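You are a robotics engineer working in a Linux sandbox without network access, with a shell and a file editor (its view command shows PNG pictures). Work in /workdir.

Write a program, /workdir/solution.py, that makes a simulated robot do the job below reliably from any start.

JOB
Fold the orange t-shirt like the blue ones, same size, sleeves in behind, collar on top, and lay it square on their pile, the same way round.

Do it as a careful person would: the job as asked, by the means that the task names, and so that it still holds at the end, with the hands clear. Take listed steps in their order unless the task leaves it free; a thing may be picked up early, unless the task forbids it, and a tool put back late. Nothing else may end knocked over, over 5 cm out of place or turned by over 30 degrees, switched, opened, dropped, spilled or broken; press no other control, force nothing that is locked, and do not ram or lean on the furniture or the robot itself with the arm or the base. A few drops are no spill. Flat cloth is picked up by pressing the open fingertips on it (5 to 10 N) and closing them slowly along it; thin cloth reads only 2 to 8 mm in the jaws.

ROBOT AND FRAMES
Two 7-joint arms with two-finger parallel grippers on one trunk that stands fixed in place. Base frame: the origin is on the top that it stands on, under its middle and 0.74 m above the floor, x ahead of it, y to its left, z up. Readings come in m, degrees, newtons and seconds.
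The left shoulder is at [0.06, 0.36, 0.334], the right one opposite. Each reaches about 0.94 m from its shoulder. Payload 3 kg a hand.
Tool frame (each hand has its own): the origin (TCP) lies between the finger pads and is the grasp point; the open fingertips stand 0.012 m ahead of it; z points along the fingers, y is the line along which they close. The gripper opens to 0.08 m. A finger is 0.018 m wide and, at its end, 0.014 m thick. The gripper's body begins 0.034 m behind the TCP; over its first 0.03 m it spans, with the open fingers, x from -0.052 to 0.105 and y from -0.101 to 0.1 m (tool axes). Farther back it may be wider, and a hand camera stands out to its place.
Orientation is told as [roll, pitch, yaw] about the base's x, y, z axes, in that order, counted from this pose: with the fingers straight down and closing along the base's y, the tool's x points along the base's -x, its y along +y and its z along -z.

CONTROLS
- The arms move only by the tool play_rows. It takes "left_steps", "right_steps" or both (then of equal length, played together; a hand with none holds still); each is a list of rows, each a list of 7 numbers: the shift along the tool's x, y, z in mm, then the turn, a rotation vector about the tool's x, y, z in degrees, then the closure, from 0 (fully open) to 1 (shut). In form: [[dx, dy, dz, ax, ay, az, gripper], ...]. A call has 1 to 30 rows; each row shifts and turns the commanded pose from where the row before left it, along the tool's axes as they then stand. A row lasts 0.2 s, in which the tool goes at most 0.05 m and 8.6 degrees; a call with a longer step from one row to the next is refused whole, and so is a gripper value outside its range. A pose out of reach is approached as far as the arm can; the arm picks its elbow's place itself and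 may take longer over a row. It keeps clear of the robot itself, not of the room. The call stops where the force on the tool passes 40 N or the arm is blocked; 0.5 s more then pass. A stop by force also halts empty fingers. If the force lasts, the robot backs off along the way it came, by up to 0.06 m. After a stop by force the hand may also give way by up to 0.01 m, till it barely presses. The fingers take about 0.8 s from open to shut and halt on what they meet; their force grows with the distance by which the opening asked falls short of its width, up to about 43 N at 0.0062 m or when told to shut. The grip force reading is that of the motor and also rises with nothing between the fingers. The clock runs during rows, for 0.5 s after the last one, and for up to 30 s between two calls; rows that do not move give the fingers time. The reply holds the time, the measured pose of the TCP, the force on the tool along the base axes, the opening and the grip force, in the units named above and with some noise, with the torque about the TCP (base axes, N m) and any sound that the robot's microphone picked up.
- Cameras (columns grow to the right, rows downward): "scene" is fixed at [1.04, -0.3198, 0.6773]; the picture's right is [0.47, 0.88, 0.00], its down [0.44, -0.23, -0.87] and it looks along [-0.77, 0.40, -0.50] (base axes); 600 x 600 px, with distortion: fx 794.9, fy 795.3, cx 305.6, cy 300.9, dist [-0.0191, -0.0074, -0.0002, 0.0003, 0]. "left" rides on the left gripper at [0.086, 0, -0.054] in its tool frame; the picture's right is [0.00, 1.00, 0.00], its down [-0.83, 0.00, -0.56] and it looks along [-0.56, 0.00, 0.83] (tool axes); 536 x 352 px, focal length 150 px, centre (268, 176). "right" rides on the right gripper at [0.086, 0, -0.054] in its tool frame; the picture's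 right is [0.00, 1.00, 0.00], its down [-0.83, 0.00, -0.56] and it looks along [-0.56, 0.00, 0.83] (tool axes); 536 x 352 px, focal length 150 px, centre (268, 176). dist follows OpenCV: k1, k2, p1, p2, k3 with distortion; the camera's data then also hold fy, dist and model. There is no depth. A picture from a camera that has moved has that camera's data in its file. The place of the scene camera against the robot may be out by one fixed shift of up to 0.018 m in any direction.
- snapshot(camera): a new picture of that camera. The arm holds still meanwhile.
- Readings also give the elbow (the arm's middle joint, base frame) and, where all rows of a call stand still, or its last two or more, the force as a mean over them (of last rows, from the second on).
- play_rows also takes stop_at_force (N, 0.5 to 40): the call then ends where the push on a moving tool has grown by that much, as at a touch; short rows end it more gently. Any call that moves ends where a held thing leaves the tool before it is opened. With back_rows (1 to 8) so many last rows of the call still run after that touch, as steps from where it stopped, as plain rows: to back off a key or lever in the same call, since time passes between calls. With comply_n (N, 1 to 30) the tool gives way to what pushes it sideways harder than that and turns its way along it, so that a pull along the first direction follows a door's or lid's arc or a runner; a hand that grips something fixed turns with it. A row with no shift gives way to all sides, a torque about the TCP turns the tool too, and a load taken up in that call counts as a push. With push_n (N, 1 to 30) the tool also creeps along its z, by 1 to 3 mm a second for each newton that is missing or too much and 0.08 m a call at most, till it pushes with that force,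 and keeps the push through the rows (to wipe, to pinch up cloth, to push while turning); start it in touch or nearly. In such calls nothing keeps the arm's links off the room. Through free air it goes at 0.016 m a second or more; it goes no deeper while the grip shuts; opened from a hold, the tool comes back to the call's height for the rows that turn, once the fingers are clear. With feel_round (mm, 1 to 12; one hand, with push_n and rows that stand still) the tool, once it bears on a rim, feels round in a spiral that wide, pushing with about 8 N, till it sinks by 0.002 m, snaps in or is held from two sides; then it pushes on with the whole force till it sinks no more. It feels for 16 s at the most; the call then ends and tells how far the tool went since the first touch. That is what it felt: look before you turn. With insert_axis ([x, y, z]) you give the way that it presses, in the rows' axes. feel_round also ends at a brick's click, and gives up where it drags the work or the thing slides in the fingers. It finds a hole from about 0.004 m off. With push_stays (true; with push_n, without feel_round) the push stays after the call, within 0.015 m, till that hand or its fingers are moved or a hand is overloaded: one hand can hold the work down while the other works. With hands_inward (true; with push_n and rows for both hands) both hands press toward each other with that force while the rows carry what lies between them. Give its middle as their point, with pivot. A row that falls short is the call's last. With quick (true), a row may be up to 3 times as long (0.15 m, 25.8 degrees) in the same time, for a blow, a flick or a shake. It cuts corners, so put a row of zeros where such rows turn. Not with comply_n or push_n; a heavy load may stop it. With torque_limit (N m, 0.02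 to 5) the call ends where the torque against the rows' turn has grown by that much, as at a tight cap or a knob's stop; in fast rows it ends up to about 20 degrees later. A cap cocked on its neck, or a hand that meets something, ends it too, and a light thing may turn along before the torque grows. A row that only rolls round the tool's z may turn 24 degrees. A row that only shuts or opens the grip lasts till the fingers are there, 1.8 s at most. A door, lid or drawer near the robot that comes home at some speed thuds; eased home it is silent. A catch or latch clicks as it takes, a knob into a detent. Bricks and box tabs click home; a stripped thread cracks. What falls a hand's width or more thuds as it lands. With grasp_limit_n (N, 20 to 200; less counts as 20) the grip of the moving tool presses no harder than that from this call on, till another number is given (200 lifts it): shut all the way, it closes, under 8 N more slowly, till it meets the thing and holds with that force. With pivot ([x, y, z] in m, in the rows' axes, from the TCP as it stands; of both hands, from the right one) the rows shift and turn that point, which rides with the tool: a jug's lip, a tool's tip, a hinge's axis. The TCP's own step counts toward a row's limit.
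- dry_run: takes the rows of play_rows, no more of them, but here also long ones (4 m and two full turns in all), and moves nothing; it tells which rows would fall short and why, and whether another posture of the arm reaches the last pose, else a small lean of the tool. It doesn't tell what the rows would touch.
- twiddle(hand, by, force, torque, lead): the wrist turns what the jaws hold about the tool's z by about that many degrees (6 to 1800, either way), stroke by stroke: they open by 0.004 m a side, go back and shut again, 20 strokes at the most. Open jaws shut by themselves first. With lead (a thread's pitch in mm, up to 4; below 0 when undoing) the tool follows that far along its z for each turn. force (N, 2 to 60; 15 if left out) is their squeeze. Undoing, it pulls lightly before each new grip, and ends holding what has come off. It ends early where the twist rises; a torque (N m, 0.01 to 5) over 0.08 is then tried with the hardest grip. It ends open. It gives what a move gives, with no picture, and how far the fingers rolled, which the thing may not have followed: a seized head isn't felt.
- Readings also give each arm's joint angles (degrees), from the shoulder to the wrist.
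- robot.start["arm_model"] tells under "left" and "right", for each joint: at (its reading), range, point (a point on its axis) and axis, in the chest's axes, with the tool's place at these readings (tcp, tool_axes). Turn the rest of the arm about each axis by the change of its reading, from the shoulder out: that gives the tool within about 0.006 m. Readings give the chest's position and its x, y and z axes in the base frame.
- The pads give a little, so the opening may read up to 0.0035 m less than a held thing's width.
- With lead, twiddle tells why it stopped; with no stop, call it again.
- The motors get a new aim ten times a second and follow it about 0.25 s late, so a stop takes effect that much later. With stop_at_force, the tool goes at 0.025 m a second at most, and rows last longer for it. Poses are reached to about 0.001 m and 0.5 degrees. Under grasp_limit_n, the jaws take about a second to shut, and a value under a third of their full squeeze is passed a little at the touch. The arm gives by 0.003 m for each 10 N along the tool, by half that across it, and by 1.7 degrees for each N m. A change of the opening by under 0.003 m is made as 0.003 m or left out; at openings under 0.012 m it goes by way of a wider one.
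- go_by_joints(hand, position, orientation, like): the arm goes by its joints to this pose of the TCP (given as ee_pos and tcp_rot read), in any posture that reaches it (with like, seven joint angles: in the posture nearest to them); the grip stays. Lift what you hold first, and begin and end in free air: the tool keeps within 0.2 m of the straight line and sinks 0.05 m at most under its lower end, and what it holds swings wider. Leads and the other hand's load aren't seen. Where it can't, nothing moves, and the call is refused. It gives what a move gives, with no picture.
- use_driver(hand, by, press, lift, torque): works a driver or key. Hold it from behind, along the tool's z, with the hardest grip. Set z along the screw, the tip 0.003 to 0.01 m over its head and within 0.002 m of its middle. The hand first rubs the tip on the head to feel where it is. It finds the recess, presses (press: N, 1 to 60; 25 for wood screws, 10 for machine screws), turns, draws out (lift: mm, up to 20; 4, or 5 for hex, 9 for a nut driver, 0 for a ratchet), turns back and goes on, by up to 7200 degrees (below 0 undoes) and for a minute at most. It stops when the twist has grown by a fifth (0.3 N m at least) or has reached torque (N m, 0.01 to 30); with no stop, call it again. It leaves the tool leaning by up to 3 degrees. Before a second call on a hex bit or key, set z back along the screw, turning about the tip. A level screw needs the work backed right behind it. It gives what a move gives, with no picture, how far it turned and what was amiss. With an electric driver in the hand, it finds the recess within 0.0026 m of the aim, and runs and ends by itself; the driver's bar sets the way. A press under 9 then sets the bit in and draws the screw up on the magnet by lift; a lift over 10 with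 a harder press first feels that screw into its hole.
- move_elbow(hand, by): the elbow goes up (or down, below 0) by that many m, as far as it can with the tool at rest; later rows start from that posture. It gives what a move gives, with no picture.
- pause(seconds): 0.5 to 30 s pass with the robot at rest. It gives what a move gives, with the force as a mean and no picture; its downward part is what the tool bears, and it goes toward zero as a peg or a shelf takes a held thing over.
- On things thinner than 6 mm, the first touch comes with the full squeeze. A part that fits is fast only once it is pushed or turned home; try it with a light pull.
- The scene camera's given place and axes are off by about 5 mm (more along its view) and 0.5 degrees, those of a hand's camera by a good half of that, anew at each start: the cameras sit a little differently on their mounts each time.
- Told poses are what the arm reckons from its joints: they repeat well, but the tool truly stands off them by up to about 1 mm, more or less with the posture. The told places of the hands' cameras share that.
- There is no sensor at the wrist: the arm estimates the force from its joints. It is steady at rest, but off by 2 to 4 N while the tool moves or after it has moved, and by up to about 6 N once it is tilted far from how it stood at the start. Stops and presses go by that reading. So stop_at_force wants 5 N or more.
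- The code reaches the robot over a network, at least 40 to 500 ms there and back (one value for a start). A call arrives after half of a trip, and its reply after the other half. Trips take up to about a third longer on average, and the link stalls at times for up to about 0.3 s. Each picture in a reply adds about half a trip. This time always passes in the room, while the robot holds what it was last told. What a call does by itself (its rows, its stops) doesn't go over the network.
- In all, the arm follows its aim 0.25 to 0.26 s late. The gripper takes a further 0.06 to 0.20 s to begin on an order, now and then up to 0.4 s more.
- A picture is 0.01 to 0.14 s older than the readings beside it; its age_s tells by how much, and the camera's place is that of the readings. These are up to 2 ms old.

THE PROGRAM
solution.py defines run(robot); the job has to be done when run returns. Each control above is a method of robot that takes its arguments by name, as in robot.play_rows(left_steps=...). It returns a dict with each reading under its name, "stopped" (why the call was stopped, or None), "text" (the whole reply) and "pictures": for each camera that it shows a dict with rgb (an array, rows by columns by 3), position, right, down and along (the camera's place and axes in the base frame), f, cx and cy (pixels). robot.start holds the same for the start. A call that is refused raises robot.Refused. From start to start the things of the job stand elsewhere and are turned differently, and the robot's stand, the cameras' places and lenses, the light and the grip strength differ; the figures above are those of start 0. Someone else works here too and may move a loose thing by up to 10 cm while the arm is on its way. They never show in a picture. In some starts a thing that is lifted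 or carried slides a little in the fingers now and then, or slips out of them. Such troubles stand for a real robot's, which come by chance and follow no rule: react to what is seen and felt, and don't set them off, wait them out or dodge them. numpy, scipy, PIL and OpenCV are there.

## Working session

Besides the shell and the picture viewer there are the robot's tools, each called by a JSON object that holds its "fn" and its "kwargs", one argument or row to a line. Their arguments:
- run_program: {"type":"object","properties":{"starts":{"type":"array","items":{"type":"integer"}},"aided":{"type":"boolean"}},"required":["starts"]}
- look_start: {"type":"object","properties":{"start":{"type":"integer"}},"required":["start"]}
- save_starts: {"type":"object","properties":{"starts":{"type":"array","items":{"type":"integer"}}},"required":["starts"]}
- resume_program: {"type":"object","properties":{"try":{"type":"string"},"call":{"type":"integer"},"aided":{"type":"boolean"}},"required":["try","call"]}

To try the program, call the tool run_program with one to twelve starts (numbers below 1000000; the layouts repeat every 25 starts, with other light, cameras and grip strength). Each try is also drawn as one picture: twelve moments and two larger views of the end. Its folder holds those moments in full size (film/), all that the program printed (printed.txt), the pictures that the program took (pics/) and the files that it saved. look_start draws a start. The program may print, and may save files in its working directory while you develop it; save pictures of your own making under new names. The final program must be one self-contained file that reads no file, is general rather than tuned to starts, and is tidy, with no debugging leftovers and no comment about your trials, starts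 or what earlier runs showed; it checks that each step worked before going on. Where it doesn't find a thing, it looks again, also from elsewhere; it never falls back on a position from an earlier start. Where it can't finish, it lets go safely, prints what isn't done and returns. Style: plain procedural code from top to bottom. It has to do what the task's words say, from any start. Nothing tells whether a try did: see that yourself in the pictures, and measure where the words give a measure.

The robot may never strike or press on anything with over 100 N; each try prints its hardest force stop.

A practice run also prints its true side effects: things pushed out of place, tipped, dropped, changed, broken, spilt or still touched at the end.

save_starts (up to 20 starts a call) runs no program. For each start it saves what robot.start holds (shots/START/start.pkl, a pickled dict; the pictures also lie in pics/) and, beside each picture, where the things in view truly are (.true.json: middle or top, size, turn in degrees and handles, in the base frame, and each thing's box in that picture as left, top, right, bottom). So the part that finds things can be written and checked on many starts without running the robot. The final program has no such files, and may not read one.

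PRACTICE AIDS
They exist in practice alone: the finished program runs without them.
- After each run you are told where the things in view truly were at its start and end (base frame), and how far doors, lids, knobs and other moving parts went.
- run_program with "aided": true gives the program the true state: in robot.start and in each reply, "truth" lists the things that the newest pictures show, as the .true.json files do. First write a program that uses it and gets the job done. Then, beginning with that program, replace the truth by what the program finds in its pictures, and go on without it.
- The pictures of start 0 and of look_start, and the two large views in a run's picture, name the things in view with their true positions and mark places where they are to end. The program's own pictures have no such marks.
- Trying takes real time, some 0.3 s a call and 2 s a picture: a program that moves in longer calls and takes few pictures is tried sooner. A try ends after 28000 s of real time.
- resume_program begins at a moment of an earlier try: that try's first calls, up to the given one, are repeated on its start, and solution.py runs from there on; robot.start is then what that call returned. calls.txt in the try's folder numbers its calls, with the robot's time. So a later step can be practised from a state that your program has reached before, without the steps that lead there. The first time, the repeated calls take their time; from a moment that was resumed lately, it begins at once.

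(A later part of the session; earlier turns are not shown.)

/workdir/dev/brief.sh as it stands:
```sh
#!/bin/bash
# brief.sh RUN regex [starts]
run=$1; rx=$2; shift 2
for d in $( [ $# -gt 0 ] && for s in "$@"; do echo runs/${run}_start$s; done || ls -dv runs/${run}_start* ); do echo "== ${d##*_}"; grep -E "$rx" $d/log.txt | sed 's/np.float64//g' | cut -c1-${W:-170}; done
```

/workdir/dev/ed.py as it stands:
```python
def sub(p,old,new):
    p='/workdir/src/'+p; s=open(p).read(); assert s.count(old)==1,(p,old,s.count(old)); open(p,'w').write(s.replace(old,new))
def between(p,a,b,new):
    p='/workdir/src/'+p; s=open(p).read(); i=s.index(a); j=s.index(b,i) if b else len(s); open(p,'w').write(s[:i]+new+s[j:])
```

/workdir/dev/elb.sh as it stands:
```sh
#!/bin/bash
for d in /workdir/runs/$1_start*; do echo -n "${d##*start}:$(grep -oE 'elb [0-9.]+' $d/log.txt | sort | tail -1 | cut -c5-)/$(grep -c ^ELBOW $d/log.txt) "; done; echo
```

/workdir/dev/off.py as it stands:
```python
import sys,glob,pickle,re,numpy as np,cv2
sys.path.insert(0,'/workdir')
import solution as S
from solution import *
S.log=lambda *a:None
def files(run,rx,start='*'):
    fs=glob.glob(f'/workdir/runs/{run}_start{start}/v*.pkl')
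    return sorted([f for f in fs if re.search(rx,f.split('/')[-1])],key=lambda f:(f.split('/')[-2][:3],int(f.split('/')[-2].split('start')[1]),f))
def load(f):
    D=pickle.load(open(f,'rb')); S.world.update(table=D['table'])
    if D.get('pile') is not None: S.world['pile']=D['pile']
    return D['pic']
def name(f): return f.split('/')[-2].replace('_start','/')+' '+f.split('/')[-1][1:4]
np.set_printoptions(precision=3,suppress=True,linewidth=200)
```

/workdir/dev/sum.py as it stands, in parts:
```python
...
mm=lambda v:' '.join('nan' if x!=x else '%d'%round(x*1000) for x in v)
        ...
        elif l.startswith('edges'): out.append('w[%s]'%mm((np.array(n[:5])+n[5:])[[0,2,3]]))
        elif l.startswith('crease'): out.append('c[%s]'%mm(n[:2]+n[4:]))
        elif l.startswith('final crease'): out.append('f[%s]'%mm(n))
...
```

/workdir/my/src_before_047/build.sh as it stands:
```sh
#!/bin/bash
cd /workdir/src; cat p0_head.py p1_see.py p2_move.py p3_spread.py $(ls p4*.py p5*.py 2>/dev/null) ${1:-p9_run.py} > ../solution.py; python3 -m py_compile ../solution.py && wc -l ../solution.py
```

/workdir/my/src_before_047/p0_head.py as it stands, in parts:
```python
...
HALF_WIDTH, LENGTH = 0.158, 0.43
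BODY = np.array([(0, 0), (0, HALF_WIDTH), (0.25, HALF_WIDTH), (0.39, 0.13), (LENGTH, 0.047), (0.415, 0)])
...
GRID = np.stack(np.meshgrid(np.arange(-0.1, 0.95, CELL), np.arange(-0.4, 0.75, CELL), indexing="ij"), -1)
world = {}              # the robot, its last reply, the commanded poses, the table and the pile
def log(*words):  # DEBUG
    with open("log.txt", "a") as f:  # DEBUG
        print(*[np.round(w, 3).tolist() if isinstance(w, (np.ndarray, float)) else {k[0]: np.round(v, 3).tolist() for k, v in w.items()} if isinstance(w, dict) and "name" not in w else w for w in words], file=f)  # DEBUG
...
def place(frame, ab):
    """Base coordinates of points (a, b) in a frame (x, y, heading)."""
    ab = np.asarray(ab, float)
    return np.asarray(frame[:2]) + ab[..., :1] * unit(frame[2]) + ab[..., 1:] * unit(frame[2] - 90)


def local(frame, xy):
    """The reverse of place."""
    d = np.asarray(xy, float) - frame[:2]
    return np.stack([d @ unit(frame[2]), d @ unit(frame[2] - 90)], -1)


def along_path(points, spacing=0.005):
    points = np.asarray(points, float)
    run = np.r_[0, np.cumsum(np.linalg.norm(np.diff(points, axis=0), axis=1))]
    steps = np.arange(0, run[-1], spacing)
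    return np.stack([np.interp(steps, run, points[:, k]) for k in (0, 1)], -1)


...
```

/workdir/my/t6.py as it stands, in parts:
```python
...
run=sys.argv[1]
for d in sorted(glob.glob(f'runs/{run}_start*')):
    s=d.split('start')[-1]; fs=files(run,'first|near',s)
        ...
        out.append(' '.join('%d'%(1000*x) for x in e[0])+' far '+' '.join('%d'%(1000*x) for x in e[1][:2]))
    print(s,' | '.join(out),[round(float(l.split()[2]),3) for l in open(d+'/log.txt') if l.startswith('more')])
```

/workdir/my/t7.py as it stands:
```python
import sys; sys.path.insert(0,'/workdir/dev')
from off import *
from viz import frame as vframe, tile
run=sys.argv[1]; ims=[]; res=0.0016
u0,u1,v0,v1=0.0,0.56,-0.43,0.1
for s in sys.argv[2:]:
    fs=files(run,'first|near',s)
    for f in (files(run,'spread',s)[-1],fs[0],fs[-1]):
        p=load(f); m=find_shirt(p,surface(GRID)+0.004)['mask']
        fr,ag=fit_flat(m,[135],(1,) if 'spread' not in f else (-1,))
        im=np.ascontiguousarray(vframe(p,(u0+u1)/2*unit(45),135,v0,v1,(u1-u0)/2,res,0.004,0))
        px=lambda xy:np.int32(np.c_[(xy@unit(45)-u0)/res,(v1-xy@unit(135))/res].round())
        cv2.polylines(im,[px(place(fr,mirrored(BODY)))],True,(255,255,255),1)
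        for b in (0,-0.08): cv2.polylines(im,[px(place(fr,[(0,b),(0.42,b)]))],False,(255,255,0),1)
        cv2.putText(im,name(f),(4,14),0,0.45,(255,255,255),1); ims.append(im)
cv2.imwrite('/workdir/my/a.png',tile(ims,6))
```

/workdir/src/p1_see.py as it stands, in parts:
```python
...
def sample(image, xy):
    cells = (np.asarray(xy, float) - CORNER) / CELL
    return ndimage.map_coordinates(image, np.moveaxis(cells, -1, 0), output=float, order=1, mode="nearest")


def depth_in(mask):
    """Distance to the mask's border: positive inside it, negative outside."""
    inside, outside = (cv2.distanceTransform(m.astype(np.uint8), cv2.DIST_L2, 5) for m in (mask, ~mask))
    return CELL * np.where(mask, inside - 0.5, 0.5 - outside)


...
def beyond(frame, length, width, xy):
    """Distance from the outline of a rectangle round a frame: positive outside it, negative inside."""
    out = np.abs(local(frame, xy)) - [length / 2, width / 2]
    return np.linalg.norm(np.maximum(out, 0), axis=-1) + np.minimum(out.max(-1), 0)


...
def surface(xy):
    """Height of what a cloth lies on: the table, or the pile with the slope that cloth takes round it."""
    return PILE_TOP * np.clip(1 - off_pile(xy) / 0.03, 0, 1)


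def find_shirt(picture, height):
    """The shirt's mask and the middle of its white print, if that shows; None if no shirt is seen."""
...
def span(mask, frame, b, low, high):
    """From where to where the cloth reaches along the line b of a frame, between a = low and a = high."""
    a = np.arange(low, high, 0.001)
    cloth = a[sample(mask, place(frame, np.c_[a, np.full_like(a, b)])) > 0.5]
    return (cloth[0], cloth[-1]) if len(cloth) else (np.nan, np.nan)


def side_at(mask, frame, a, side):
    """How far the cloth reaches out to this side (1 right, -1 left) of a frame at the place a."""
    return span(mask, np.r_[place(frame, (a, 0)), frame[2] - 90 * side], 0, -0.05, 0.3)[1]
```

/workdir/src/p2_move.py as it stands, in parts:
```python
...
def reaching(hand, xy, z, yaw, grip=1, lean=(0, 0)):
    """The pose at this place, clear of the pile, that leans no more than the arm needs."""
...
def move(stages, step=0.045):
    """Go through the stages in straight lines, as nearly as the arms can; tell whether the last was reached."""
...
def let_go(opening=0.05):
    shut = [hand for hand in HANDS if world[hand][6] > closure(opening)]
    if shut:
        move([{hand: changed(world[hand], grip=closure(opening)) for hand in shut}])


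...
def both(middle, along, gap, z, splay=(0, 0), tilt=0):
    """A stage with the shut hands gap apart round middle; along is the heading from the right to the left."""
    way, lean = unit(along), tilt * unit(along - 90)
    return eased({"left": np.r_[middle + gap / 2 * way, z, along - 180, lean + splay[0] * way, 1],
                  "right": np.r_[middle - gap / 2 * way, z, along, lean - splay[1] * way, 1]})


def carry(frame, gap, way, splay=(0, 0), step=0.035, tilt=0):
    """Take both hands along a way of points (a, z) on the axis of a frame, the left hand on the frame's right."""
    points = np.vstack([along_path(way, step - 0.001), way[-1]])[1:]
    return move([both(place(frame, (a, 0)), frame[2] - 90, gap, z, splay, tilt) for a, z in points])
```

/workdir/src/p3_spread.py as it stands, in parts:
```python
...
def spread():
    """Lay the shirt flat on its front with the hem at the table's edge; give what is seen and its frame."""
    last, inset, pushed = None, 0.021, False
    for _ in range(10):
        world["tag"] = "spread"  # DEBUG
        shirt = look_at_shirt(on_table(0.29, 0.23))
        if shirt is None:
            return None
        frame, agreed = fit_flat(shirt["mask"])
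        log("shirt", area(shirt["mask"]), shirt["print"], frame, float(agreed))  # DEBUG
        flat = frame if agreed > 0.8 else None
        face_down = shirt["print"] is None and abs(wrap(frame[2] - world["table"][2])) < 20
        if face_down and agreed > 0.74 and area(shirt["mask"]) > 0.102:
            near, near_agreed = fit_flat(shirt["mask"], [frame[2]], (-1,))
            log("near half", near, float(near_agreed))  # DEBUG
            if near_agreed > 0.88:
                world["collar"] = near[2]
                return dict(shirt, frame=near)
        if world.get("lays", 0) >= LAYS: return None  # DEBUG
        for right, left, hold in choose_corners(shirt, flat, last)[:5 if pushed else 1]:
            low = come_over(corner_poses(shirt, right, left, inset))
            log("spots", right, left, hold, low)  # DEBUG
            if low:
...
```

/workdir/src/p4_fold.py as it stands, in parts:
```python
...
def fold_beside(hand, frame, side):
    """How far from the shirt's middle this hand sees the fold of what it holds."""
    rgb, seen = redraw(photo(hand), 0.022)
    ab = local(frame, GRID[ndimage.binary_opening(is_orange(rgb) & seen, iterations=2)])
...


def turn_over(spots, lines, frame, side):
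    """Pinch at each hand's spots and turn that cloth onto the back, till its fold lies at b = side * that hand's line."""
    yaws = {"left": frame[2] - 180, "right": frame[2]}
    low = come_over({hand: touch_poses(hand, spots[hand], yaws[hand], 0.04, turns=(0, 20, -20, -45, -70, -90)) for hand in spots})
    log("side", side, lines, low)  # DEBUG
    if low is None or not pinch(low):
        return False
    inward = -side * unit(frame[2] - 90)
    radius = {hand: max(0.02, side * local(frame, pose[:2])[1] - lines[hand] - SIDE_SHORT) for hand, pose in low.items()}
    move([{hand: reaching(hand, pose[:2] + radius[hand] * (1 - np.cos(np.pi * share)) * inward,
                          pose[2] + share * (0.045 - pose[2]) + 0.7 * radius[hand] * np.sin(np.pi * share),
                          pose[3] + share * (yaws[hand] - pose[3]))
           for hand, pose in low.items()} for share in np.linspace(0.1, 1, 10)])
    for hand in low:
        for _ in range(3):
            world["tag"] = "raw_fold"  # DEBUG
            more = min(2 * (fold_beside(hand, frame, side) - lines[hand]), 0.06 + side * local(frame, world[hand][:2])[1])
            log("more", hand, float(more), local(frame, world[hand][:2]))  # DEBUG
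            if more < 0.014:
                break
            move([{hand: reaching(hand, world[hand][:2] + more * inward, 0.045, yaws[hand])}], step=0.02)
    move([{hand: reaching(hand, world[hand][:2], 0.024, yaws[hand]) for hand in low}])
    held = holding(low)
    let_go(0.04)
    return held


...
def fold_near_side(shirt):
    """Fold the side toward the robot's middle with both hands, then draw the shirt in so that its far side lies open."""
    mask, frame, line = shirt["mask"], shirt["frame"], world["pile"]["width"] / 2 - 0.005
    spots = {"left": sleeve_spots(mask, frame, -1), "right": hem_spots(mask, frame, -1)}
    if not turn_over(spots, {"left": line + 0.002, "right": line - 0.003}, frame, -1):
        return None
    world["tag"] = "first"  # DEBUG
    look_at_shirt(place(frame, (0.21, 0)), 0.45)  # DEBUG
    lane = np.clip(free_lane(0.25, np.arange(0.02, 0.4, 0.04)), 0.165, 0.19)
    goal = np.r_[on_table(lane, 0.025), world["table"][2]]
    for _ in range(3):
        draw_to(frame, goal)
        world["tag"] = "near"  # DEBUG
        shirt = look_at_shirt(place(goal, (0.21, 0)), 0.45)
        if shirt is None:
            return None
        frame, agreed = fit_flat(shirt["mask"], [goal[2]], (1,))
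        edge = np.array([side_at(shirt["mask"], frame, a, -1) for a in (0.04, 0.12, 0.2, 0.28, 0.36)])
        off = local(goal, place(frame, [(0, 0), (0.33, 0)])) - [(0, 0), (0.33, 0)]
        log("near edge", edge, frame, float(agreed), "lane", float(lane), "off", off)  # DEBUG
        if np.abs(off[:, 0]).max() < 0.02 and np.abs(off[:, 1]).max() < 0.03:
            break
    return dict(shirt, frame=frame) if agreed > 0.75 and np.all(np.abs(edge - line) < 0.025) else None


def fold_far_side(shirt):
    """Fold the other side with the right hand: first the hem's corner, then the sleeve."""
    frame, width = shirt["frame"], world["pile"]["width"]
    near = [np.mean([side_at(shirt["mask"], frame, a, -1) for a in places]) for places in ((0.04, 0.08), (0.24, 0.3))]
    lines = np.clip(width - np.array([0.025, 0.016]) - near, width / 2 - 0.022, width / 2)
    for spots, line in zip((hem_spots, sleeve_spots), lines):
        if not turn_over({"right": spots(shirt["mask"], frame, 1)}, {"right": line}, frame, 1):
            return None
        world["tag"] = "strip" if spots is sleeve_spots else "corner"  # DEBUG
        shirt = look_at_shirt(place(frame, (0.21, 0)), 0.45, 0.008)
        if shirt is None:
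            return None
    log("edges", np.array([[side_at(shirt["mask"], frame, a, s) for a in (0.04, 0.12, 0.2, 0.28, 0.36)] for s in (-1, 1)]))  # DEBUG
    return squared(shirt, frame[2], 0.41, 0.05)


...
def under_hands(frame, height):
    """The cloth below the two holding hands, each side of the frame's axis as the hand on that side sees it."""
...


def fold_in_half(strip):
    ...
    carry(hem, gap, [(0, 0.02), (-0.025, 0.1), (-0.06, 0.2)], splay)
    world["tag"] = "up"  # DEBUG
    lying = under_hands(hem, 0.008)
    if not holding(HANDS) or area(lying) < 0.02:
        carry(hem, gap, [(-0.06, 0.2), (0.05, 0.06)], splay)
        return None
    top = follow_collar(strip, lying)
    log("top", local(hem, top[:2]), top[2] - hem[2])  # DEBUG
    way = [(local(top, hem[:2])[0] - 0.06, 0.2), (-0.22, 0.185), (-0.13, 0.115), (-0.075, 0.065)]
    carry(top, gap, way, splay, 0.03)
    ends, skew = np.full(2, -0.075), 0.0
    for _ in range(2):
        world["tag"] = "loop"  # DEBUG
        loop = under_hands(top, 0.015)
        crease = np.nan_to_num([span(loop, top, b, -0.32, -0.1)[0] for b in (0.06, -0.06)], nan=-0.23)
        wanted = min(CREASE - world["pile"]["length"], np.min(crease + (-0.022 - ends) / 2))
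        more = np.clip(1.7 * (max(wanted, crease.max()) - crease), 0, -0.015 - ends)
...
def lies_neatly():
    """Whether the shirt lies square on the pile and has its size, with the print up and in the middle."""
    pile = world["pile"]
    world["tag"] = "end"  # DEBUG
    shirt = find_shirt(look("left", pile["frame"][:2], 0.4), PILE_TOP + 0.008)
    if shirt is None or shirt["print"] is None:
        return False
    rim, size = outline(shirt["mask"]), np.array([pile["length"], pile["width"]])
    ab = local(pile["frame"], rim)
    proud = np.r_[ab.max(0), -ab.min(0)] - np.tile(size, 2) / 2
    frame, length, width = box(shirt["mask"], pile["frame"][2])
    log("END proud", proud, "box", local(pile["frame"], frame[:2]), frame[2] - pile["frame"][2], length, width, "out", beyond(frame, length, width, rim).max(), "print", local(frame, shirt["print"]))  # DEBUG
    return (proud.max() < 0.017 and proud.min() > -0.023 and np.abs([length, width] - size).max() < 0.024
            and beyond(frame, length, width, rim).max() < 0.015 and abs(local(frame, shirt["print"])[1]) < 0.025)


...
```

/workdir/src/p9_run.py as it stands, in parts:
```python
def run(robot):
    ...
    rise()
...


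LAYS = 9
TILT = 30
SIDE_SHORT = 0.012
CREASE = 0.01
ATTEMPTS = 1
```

View /workdir/my/a.png

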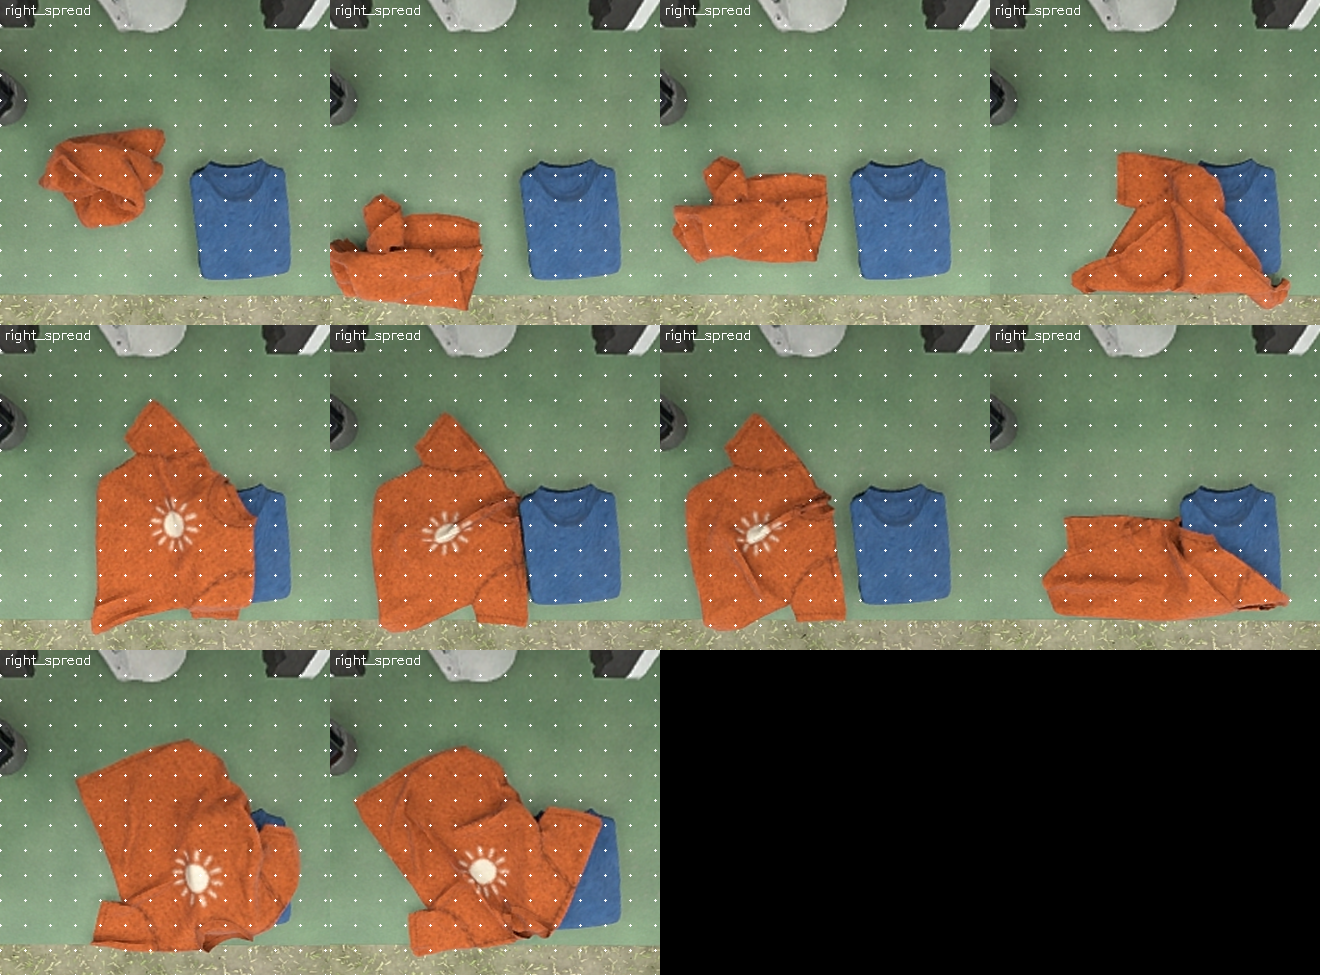

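```bash
cd /workdir; cp -r src my/src_before_057; cat > /tmp/e.py <<'E'
import sys; sys.path.insert(0,'/workdir/dev')
from ed import *
between('p4_fold.py','''    for hand in low:
        for _ in range(3):
            world["tag"] = "raw_fold"''','''    move([{hand: reaching(hand, world[hand][:2], 0.024''','''    for hand in low:
        world["tag"] = "raw_fold"  # DEBUG
        more = min(1.5 * (fold_beside(hand, frame, side) - lines[hand]), 0.06 + side * local(frame, world[hand][:2])[1])
        log("more", hand, float(more), local(frame, world[hand][:2]))  # DEBUG
        if more > 0.012:
            move([{hand: reaching(hand, world[hand][:2] + more * inward, 0.045, yaws[hand])}], step=0.02)
''')
sub('p4_fold.py','''world["pile"]["width"] / 2 - 0.005
''','''world["pile"]["width"] / 2 - 0.006
''')
sub('p4_fold.py','{"left": line + 0.002, "right": line - 0.003}','{"left": line, "right": line - 0.017}')
sub('p4_fold.py','''np.all(np.abs(edge - line) < 0.025) else None''','''np.all(np.abs(edge - line + np.linspace(0.015, 0, 5)) < 0.024) else None''')
sub('p4_fold.py','''    lines = np.clip(width - np.array([0.025, 0.016]) - near, width / 2 - 0.022, width / 2)''',
'''    lines = np.clip(width - np.array([0.04, 0.018]) - near, width / 2 - np.array([0.032, 0.022]), width / 2 - np.array([0.012, 0]))''')
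between('p4_fold.py','''    way = [(local(top, hem[:2])[0] - 0.06, 0.2), (-0.22''','''    let_go(0.04)
    world["tag"] = "packet"''','''    carry(top, gap, [(local(top, hem[:2])[0] - 0.06, 0.2), (-0.22, 0.185), (-0.09, 0.1)], splay, 0.03)
    world["tag"] = "loop"  # DEBUG
    loop = under_hands(top, 0.02)
    crease = np.nan_to_num([span(loop, top, b, -0.32, -0.1)[0] for b in (0.06, -0.06)], nan=-0.235)
    end = np.clip(-0.03 - 2 * (world["pile"]["length"] + 0.013 + crease.mean()), -0.075, -0.025)
    skew = np.clip(np.degrees(1.1 * (crease[1] - crease[0]) / gap), -8, 8)
    log("crease", crease, float(end), float(skew) / 1000)  # DEBUG
    move([both(place(top, (end, 0)), top[2] - 90 + skew, gap, z, splay) for z in (0.055, 0.035)], step=0.02)
''')
sub('p3_spread.py','''    for _ in range(10):
        world["tag"] = "spread"''','''    for _ in range(20):
        world["tag"] = "spread"''')
sub('p4_fold.py','''    return (proud.max() < 0.017 and proud.min() > -0.023 and np.abs([length, width] - size).max() < 0.024
            and beyond(frame, length, width, rim).max() < 0.015 and abs(local(frame, shirt["print"])[1]) < 0.025)''',
'''    return (proud.max() < 0.018 and proud.min() > -0.02 and np.abs([length, width] - size).max() < 0.021
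            and beyond(frame, length, width, rim).max() < 0.014 and abs(local(frame, shirt["print"])[1]) < 0.018)''')
sub('p9_run.py','LAYS = 9','LAYS = 99')
sub('p9_run.py','CREASE = 0.01\n','')
sub('dev/../../dev/sum.py' if 0 else '../dev/sum.py',"mm(n[:2]+n[4:])","mm(n)")
E
python3 /tmp/e.py && src/build.sh; sed -n '/^def fold_in_half/,/^def turn_round/p' src/p4_fold.py
```

```text
1175 ../solution.py
def fold_in_half(strip):
    """Lift the hem, look where that has drawn the collar, and lay the hem just short of it, with a square crease."""
    low = come_over(end_poses(strip, 0.003, 0.05))
    log("half", low)  # DEBUG
    if low is None or not pinch(low, 8.0, 0.004):
        return None
    hem, gap, splay = grasp_frame()
    carry(hem, gap, [(0, 0.02), (-0.025, 0.1), (-0.06, 0.2)], splay)
    world["tag"] = "up"  # DEBUG
    lying = under_hands(hem, 0.008)
    if not holding(HANDS) or area(lying) < 0.02:
        carry(hem, gap, [(-0.06, 0.2), (0.05, 0.06)], splay)
        return None
    top = follow_collar(strip, lying)
    log("top", local(hem, top[:2]), top[2] - hem[2])  # DEBUG
    carry(top, gap, [(local(top, hem[:2])[0] - 0.06, 0.2), (-0.22, 0.185), (-0.09, 0.1)], splay, 0.03)
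    world["tag"] = "loop"  # DEBUG
    loop = under_hands(top, 0.02)
    crease = np.nan_to_num([span(loop, top, b, -0.32, -0.1)[0] for b in (0.06, -0.06)], nan=-0.235)
    end = np.clip(-0.03 - 2 * (world["pile"]["length"] + 0.013 + crease.mean()), -0.075, -0.025)
    skew = np.clip(np.degrees(1.1 * (crease[1] - crease[0]) / gap), -8, 8)
    log("crease", crease, float(end), float(skew) / 1000)  # DEBUG
    move([both(place(top, (end, 0)), top[2] - 90 + skew, gap, z, splay) for z in (0.055, 0.035)], step=0.02)
    let_go(0.04)
    world["tag"] = "packet"  # DEBUG
    packet = look_at_shirt(place(top, (-0.11, 0)), 0.38, 0.015)
    if packet: log("final crease", np.array([span(packet["mask"], top, b, -0.32, -0.1)[0] for b in (0.06, -0.06)]))  # DEBUG
    return packet and squared(packet, top[2], world["pile"]["length"] - 0.025, 0.025)


def turn_round(packet):
```

{"fn": "run_program", "kwargs": {
  "starts": [52,53,55,56,59,60,62,63,64,66,69,70]
}}

```text
start 52: the program ran to its end; ended at 446 s after 231 calls; force stops 0; side effects: none; picture: runs/057_start52/film.png
truly, at the start (base frame, m): orange t-shirt middle [0.292, 0.068, 0.026], its own corners (two of the hem, then the upper outer ends) [[0.285, 0.086, 0.001], [0.264, 0.023, 0.001], [0.251, -0.018, 0.005], [0.303, 0.166, 0.001]], the middle of its top edge [0.205, -0.008, 0.001], 24% lying open; folded blue t-shirt middle [0.539, 0.322, 0.031], turned 72.0 degrees; folded blue t-shirt middle [0.534, 0.335, 0.01], turned 70.0 degrees
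truly, at the end (base frame, m): orange t-shirt middle [0.559, 0.311, 0.058], its own corners (two of the hem, then the upper outer ends) [[0.478, 0.296, 0.049], [0.515, 0.427, 0.046], [0.505, 0.309, 0.072], [0.552, 0.352, 0.054]], the middle of its top edge [0.444, 0.352, 0.043], 29% lying open; folded blue t-shirt middle [0.539, 0.322, 0.031], turned 73.0 degrees; folded blue t-shirt middle [0.534, 0.335, 0.01], turned 70.0 degrees
Not done: it does not lie neatly on the pile.

start 53: the program ran to its end; ended at 207 s after 130 calls; force stops 0; side effects: none; picture: runs/057_start53/film.png
truly, at the start (base frame, m): orange t-shirt middle [0.282, 0.07, 0.026], its own corners (two of the hem, then the upper outer ends) [[0.27, 0.084, 0.001], [0.274, 0.017, 0.001], [0.277, -0.025, 0.005], [0.257, 0.165, 0.001]], the middle of its top edge [0.23, -0.033, 0.001], 24% lying open; folded blue t-shirt middle [0.506, 0.346, 0.031], turned 69.0 degrees; folded blue t-shirt middle [0.499, 0.358, 0.01], turned 66.0 degrees
truly, at the end (base frame, m): orange t-shirt middle [0.262, 0.045, 0.008], its own corners (two of the hem, then the upper outer ends) [[0.461, -0.03, 0.03], [0.351, -0.07, 0.004], [0.153, 0.104, 0.021], [0.34, 0.246, 0.011]], the middle of its top edge [0.101, 0.158, 0.006], 61% lying open; folded blue t-shirt middle [0.506, 0.346, 0.031], turned 69.0 degrees; folded blue t-shirt middle [0.499, 0.358, 0.01], turned 66.0 degrees
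Not done: its first side is not folded in.

start 55: the program ran to its end; ended at 356 s after 221 calls; force stops 0; side effects: none; picture: runs/057_start55/film.png
truly, at the start (base frame, m): orange t-shirt middle [0.332, 0.093, 0.026], its own corners (two of the hem, then the upper outer ends) [[0.33, 0.111, 0.001], [0.296, 0.054, 0.001], [0.274, 0.017, 0.005], [0.365, 0.186, 0.001]], the middle of its top edge [0.232, 0.037, 0.001], 24% lying open; folded blue t-shirt middle [0.565, 0.317, 0.031], turned 17.0 degrees; folded blue t-shirt middle [0.567, 0.324, 0.01], turned 14.0 degrees
truly, at the end (base frame, m): orange t-shirt middle [0.572, 0.29, 0.06], its own corners (two of the hem, then the upper outer ends) [[0.523, 0.364, 0.056], [0.582, 0.374, 0.048], [0.565, 0.287, 0.064], [0.588, 0.274, 0.05]], the middle of its top edge [0.544, 0.411, 0.043], 26% lying open; folded blue t-shirt middle [0.565, 0.317, 0.031], turned 17.0 degrees; folded blue t-shirt middle [0.567, 0.324, 0.01], turned 14.0 degrees
Not done: it does not lie neatly on the pile.

start 56: the program ran to its end; ended at 446 s after 228 calls; force stops 0; side effects: none; picture: runs/057_start56/film.png
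truly, at the start (base frame, m): orange t-shirt middle [0.302, 0.087, 0.026], its own corners (two of the hem, then the upper outer ends) [[0.291, 0.103, 0.001], [0.284, 0.037, 0.001], [0.28, -0.005, 0.005], [0.293, 0.186, 0.001]], the middle of its top edge [0.233, -0.005, 0.001], 24% lying open; folded blue t-shirt middle [0.498, 0.292, 0.031], turned 39.0 degrees; folded blue t-shirt middle [0.501, 0.309, 0.01], turned 36.0 degrees
truly, at the end (base frame, m): orange t-shirt middle [0.507, 0.278, 0.06], its own corners (two of the hem, then the upper outer ends) [[0.448, 0.311, 0.049], [0.49, 0.322, 0.054], [0.473, 0.311, 0.059], [0.527, 0.3, 0.059]], the middle of its top edge [0.423, 0.377, 0.043], 28% lying open; folded blue t-shirt middle [0.498, 0.292, 0.031], turned 39.0 degrees; folded blue t-shirt middle [0.501, 0.309, 0.01], turned 36.0 degrees
The shirt lies folded on the pile.

start 59: the program ran to its end; ended at 350 s after 220 calls; force stops 0; side effects: none; picture: runs/057_start59/film.png
truly, at the start (base frame, m): orange t-shirt middle [0.291, 0.047, 0.026], its own corners (two of the hem, then the upper outer ends) [[0.289, 0.066, 0.001], [0.252, 0.01, 0.001], [0.229, -0.025, 0.005], [0.329, 0.138, 0.001]], the middle of its top edge [0.187, -0.003, 0.001], 24% lying open; folded blue t-shirt middle [0.535, 0.321, 0.031], turned 71.0 degrees; folded blue t-shirt middle [0.53, 0.334, 0.01], turned 69.0 degrees
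truly, at the end (base frame, m): orange t-shirt middle [0.557, 0.317, 0.058], its own corners (two of the hem, then the upper outer ends) [[0.484, 0.351, 0.058], [0.496, 0.398, 0.053], [0.515, 0.342, 0.06], [0.546, 0.316, 0.047]], the middle of its top edge [0.443, 0.35, 0.043], 27% lying open; folded blue t-shirt middle [0.535, 0.321, 0.031], turned 71.0 degrees; folded blue t-shirt middle [0.53, 0.334, 0.01], turned 69.0 degrees
The shirt lies folded on the pile.

start 60: the program ran to its end; ended at 335 s after 222 calls; force stops 0; side effects: none; picture: runs/057_start60/film.png
truly, at the start (base frame, m): orange t-shirt middle [0.379, 0.113, 0.026], its own corners (two of the hem, then the upper outer ends) [[0.368, 0.128, 0.001], [0.366, 0.061, 0.001], [0.365, 0.019, 0.005], [0.362, 0.21, 0.001]], the middle of its top edge [0.319, 0.015, 0.001], 24% lying open; folded blue t-shirt middle [0.531, 0.388, 0.031], turned 56.0 degrees; folded blue t-shirt middle [0.521, 0.397, 0.01], turned 53.0 degrees
truly, at the end (base frame, m): orange t-shirt middle [0.553, 0.383, 0.06], its own corners (two of the hem, then the upper outer ends) [[0.484, 0.428, 0.054], [0.529, 0.459, 0.051], [0.5, 0.397, 0.07], [0.548, 0.397, 0.054]], the middle of its top edge [0.442, 0.443, 0.043], 25% lying open; folded blue t-shirt middle [0.531, 0.388, 0.031], turned 56.0 degrees; folded blue t-shirt middle [0.521, 0.397, 0.01], turned 53.0 degrees
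The shirt lies folded on the pile.

start 62: the program ran to its end; ended at 462 s after 237 calls; force stops 0; side effects: none; picture: runs/057_start62/film.png
truly, at the start (base frame, m): orange t-shirt middle [0.221, 0.063, 0.026], its own corners (two of the hem, then the upper outer ends) [[0.211, 0.078, 0.001], [0.205, 0.012, 0.001], [0.202, -0.03, 0.005], [0.21, 0.161, 0.001]], the middle of its top edge [0.155, -0.031, 0.001], 24% lying open; folded blue t-shirt middle [0.464, 0.347, 0.031], turned 20.0 degrees; folded blue t-shirt middle [0.465, 0.355, 0.01], turned 17.0 degrees
truly, at the end (base frame, m): orange t-shirt middle [0.467, 0.325, 0.061], its own corners (two of the hem, then the upper outer ends) [[0.418, 0.401, 0.05], [0.484, 0.388, 0.049], [0.388, 0.352, 0.068], [0.486, 0.34, 0.055]], the middle of its top edge [0.431, 0.45, 0.043], 25% lying open; folded blue t-shirt middle [0.464, 0.347, 0.031], turned 20.0 degrees; folded blue t-shirt middle [0.465, 0.355, 0.01], turned 17.0 degrees
The shirt lies folded on the pile.

start 63: the program ran to its end; ended at 177 s after 121 calls; force stops 0; side effects: none; picture: runs/057_start63/film.png
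truly, at the start (base frame, m): orange t-shirt middle [0.424, 0.089, 0.026], its own corners (two of the hem, then the upper outer ends) [[0.419, 0.107, 0.001], [0.391, 0.047, 0.001], [0.373, 0.008, 0.005], [0.448, 0.184, 0.001]], the middle of its top edge [0.329, 0.024, 0.001], 24% lying open; folded blue t-shirt middle [0.619, 0.354, 0.031], turned 40.0 degrees; folded blue t-shirt middle [0.622, 0.37, 0.01], turned 37.0 degrees
truly, at the end (base frame, m): orange t-shirt middle [0.27, 0.032, 0.009], its own corners (two of the hem, then the upper outer ends) [[0.486, 0.004, 0.022], [0.362, -0.119, 0.013], [0.167, 0.033, 0.023], [0.298, 0.235, 0.012]], the middle of its top edge [0.113, 0.148, 0.004], 63% lying open; folded blue t-shirt middle [0.619, 0.354, 0.031], turned 40.0 degrees; folded blue t-shirt middle [0.622, 0.37, 0.01], turned 37.0 degrees
Not done: its first side is not folded in.

start 64: the program ran to its end; ended at 349 s after 224 calls; force stops 0; side effects: none; picture: runs/057_start64/film.png
truly, at the start (base frame, m): orange t-shirt middle [0.375, 0.05, 0.026], its own corners (two of the hem, then the upper outer ends) [[0.369, 0.068, 0.001], [0.346, 0.005, 0.001], [0.332, -0.034, 0.005], [0.389, 0.148, 0.001]], the middle of its top edge [0.287, -0.023, 0.001], 24% lying open; folded blue t-shirt middle [0.59, 0.297, 0.031], turned 45.0 degrees; folded blue t-shirt middle [0.589, 0.311, 0.01], turned 43.0 degrees
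truly, at the end (base frame, m): orange t-shirt middle [0.6, 0.288, 0.059], its own corners (two of the hem, then the upper outer ends) [[0.536, 0.326, 0.048], [0.559, 0.344, 0.045], [0.546, 0.29, 0.066], [0.625, 0.321, 0.05]], the middle of its top edge [0.513, 0.383, 0.044], 27% lying open; folded blue t-shirt middle [0.59, 0.297, 0.031], turned 45.0 degrees; folded blue t-shirt middle [0.589, 0.311, 0.01], turned 43.0 degrees
The shirt lies folded on the pile.

start 66: the program ran to its end; ended at 344 s after 229 calls; force stops 0; side effects: none; picture: runs/057_start66/film.png
truly, at the start (base frame, m): orange t-shirt middle [0.363, 0.163, 0.026], its own corners (two of the hem, then the upper outer ends) [[0.353, 0.179, 0.001], [0.345, 0.113, 0.001], [0.341, 0.071, 0.005], [0.356, 0.261, 0.001]], the middle of its top edge [0.293, 0.071, 0.001], 24% lying open; folded blue t-shirt middle [0.578, 0.286, 0.031], turned 81.0 degrees; folded blue t-shirt middle [0.572, 0.297, 0.01], turned 78.0 degrees
truly, at the end (base frame, m): orange t-shirt middle [0.604, 0.29, 0.055], its own corners (two of the hem, then the upper outer ends) [[0.499, 0.283, 0.048], [0.485, 0.394, 0.033], [0.577, 0.261, 0.066], [0.637, 0.293, 0.046]], the middle of its top edge [0.492, 0.314, 0.055], 28% lying open; folded blue t-shirt middle [0.578, 0.286, 0.031], turned 81.0 degrees; folded blue t-shirt middle [0.572, 0.297, 0.01], turned 78.0 degrees
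Not done: it does not lie neatly on the pile.

start 69: the program ran to its end; ended at 348 s after 214 calls; force stops 0; side effects: none; picture: runs/057_start69/film.png
truly, at the start (base frame, m): orange t-shirt middle [0.315, 0.08, 0.026], its own corners (two of the hem, then the upper outer ends) [[0.314, 0.099, 0.001], [0.275, 0.045, 0.001], [0.251, 0.011, 0.005], [0.356, 0.17, 0.001]], the middle of its top edge [0.21, 0.034, 0.001], 24% lying open; folded blue t-shirt middle [0.542, 0.285, 0.031], turned 49.0 degrees; folded blue t-shirt middle [0.536, 0.298, 0.01], turned 46.0 degrees
truly, at the end (base frame, m): orange t-shirt middle [0.566, 0.27, 0.06], its own corners (two of the hem, then the upper outer ends) [[0.489, 0.283, 0.053], [0.536, 0.323, 0.052], [0.502, 0.283, 0.066], [0.581, 0.296, 0.054]], the middle of its top edge [0.478, 0.364, 0.043], 27% lying open; folded blue t-shirt middle [0.542, 0.285, 0.031], turned 49.0 degrees; folded blue t-shirt middle [0.536, 0.298, 0.01], turned 46.0 degrees
The shirt lies folded on the pile.

start 70: the program ran to its end; ended at 413 s after 237 calls; force stops 0; side effects: none; picture: runs/057_start70/film.png
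truly, at the start (base frame, m): orange t-shirt middle [0.304, -0.027, 0.026], its own corners (two of the hem, then the upper outer ends) [[0.303, -0.008, 0.001], [0.262, -0.061, 0.001], [0.237, -0.095, 0.005], [0.347, 0.062, 0.001]], the middle of its top edge [0.197, -0.07, 0.001], 24% lying open; folded blue t-shirt middle [0.515, 0.321, 0.031], turned 52.0 degrees; folded blue t-shirt middle [0.507, 0.333, 0.01], turned 49.0 degrees
truly, at the end (base frame, m): orange t-shirt middle [0.531, 0.304, 0.057], its own corners (two of the hem, then the upper outer ends) [[0.45, 0.331, 0.043], [0.503, 0.384, 0.045], [0.488, 0.32, 0.061], [0.559, 0.354, 0.051]], the middle of its top edge [0.43, 0.38, 0.043], 26% lying open; folded blue t-shirt middle [0.515, 0.321, 0.031], turned 52.0 degrees; folded blue t-shirt middle [0.507, 0.333, 0.01], turned 49.0 degrees
The shirt lies folded on the pile.
```

```bash
cd /workdir; python3 dev/sum.py 057; dev/elb.sh 057; H=0.16 FLOW=1 python3 dev/close.py 057 _end 380 5; dev/brief.sh 057 "^(near edge|more|MISS|side)" 53 63
```

```text
52: t28 h25 near[76 88] w[135 170 167] MISS c[-232 -227 -53 2] f[-208 -213] END proud[-3 30 7 12] turn -1 size[219 199] out 22 print[-32 -12] => it does not lie neatly on the pile 444.9 |
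53: t26 h22 near[45 64] => its first side is not folded in 206.4 |
55: t29 h27 near[80 78] w[147 170 170] c[-232 -211 -63 8] f[-218 -211] END proud[-2 6 14 15] turn 0 size[224 183] out 17 print[-32 7] => it does not lie neatly on the pile 355.3 |
56: t27 h26 near[73 83] w[156 171 175] c[-233 -214 -60 8] f[-209 -210] END proud[12 7 6 10] turn 2 size[229 193] out 9 print[-33 3] => None 445.2 |
59: t28 h26 near[93 97] w[150 177 179] c[-215 -211 -75 2] f[-214 -211] END proud[-2 3 7 3] turn 1 size[216 186] out 13 print[-30 -5] => None 349.5 |
60: t30 h27 near[83 97] w[144 168 169] c[-240 -233 -33 3] f[-201 -213] END proud[6 6 8 -11] turn 1 size[224 174] out 11 print[-33 -12] => None 334.9 |
62: t29 h24 near[59 75] w[137 157 163] c[-233 -228 -34 2] f[-212 -213] END proud[3 -6 10 3] turn -3 size[224 167] out 9 print[-32 5] => None 461.1 |
63: t30 h24 near[68 69] => its first side is not folded in 176.8 |
64: t29 h28 near[73 83] w[138 163 174] c[-251 -240 -25 5] f[-201 -213] END proud[14 2 5 5] turn 0 size[233 182] out 10 print[-32 2] => None 348.4 |
66: t28 h26 near[81 79] w[142 174 177] c[-223 -204 -75 8] f[-207 -203] END proud[-6 20 10 1] turn 4 size[208 195] out 15 print[-47 3] => it does not lie neatly on the pile 343.7 |
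69: t27 h27 near[69 86] w[143 177 182] c[-240 -235 -38 2] f[-202 -214] END proud[-4 13 17 5] turn -5 size[231 186] out 11 print[-28 14] => None 347.9 |
70: t28 h27 near[75 84] near[73 93] w[142 159 162] c[-229 -213 -58 8] f[-214 -213] END proud[5 -2 10 2] turn 0 size[224 171] out 12 print[-30 -1] => None 413.1 |
52:0.50/2 53:0.49/5 55:0.48/2 56:0.51/5 59:0.51/3 60:0.49/3 62:0.48/3 63:0.51/6 64:0.51/3 66:0.51/4 69:0.47/1 70:0.47/1 
== start53
side -1 {'l': 0.086, 'r': 0.069} {'l': [0.103, 0.041, 0.015, -42.002, 7.431, -6.692, 0.5], 'r': [0.351, -0.104, 0.014, 137.998, 0.0, 0.0, 0.5]}
more left -0.009 [0.318, -0.015]
more right -0.014 [0.036, -0.039]
near edge [0.045, 0.053, 0.062, 0.064, 0.063] [0.383, -0.137, 134.738] 0.992 lane 0.19 off [[-0.008, -0.016], [-0.008, -0.014]]
== start63
side -1 {'l': 0.088, 'r': 0.071} {'l': [0.183, 0.043, 0.014, -48.443, 0.0, 0.0, 0.5], 'r': [0.368, -0.1, 0.014, 131.557, 0.0, 0.0, 0.5]}
more left -0.008 [0.264, -0.029]
more right -0.002 [0.034, -0.039]
near edge [0.068, 0.072, 0.074, 0.069, 0.057] [0.392, -0.126, 138.255] 1.0 lane 0.19 off [[-0.004, -0.002], [-0.004, -0.021]]
```

View /workdir/my/a.png

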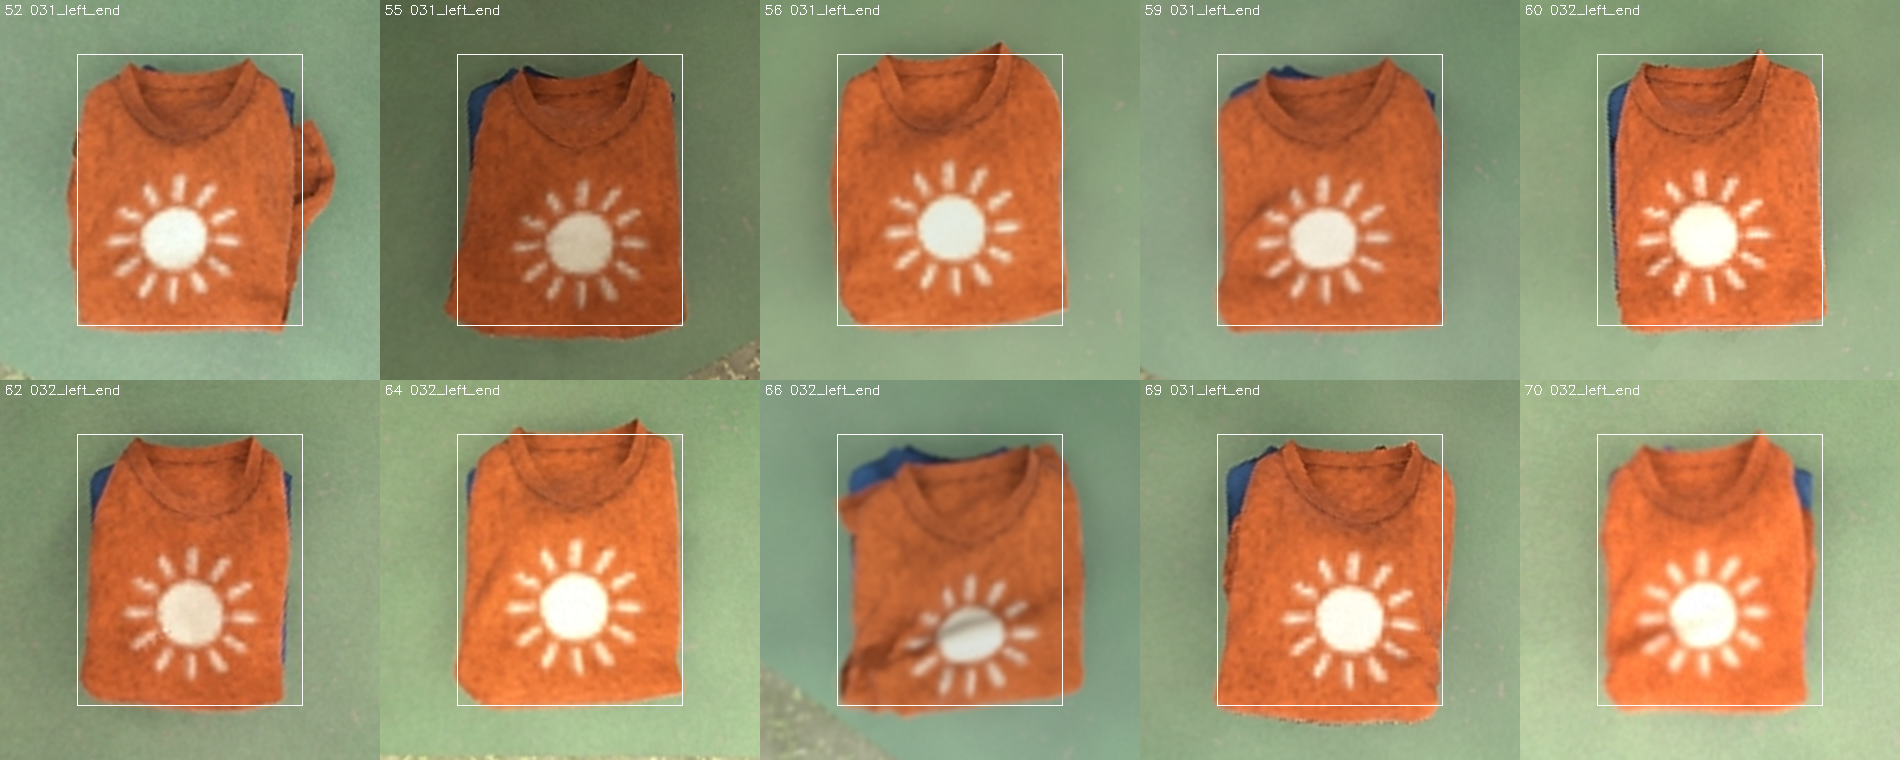

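```bash
cd /workdir; cat > my/t8.py <<'E'
import sys; sys.path.insert(0,'/workdir/dev')
from off import *
import ast
def fit(mask,turn,sides,wb,sb):
    depth = depth_in(mask)
    half = np.vstack([along_path([BODY[0], BODY[1], (0.2, HALF_WIDTH)]), along_path(BODY[3:])])
    edges = np.vstack([(half if side in sides else half[half[:, 1] < 0.06]) * [1, side] for side in (1, -1)])
    armholes = np.vstack([along_path(BODY[2:4]) * [1, side] for side in sides])
    def misfit(x): return np.r_[sample(depth, place(x[:3], edges * x[3:])),np.minimum(sample(depth, place(x[:3], armholes * x[3:])), 0), 0.2*(x[3]-1), wb*(x[4]-sb)*np.ones(20)]
    middle = GRID[mask].mean(0)
    start=np.r_[place(np.r_[middle, turn], (-0.21, -0.04 * sum(sides))), turn, 0.97, 0.98]
    return optimize.least_squares(misfit, start, loss="soft_l1", f_scale=0.004,x_scale=[1, 1, 300, 3, 3], max_nfev=40).x
R=[]
for run in ('050','056','057'):
  for d in sorted(glob.glob(f'runs/{run}_start*')):
    s=d.split('start')[-1]; L=open(d+'/log.txt').read().split('\n')
    ne=[l for l in L if l.startswith('near edge')]
    if not ne: continue
    edge=np.array(ast.literal_eval(ne[0][10:ne[0].index(']')+1]))
    F=np.array(ast.literal_eval(re.search(r'\[.*\]',[l for l in L if l.startswith('near half')][-1]).group(0)))
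    sl=[l for l in L if l.startswith('side -1')][0]; a,b=re.findall(r'\{.*?\}',sl); lines=ast.literal_eval(a); low=ast.literal_eval(b)
    i=L.index(sl); j=L.index(ne[0]); mores=[l for l in L[i:j] if l.startswith('more')]
    ends={h:ast.literal_eval(re.search(r'\[.*\]',[l for l in mores if h in l][-1]).group(0))[1] for h in ('left','right')}
    m=find_shirt(load(files(run,'spread',s)[-1]),surface(GRID)+0.004)['mask']
    row=[edge[0],edge[3]]
    for h,k in (('r','right'),('l','left')): row+=[-(local(F,np.array(low[h][:2]))[1]+ends[k])/2]
    for x in (fit(m,135,(-1,),1,0.97),fit(m,135,(-1,1),0.03,0.97)):
        row+=list(local(F,place(x[:3],[(0.04,0),(0.28,0)]))[:,1])
    row+=[side_at(m,F,0.04,-1),side_at(m,F,0.04,1),side_at(m,F,0.2,-1),side_at(m,F,0.2,1),-local(F,np.array(low['l'][:2]))[1]]
    R.append(row); print(run,s,(np.array(row)*1000).round().astype(int))
R=np.array(R); np.save('my/t8.npy',R)
for k in (0,1):
    y=R[:,k]-R[:,2+k]; print('base',y.mean(),y.std(),'fixed',(y-R[:,4+k]).mean(),(y-R[:,4+k]).std(),'full',(y-R[:,6+k]).mean(),(y-R[:,6+k]).std(), 'half',(y-R[:,4+k]/2).std())
    print(np.corrcoef(np.c_[y,R[:,2:]].T)[0])
E
python3 my/t8.py; python3 my/t7.py 057 53 63 62 59 55 52
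```

```text
Traceback (most recent call last):
  File "/workdir/my/t8.py", line 21, in <module>
    sl=[l for l in L if l.startswith('side -1')][0]; a,b=re.findall(r'\{.*?\}',sl); lines=ast.literal_eval(a); low=ast.literal_eval(b)
                                                     ^^^
ValueError: not enough values to unpack (expected 2, got 1)
```

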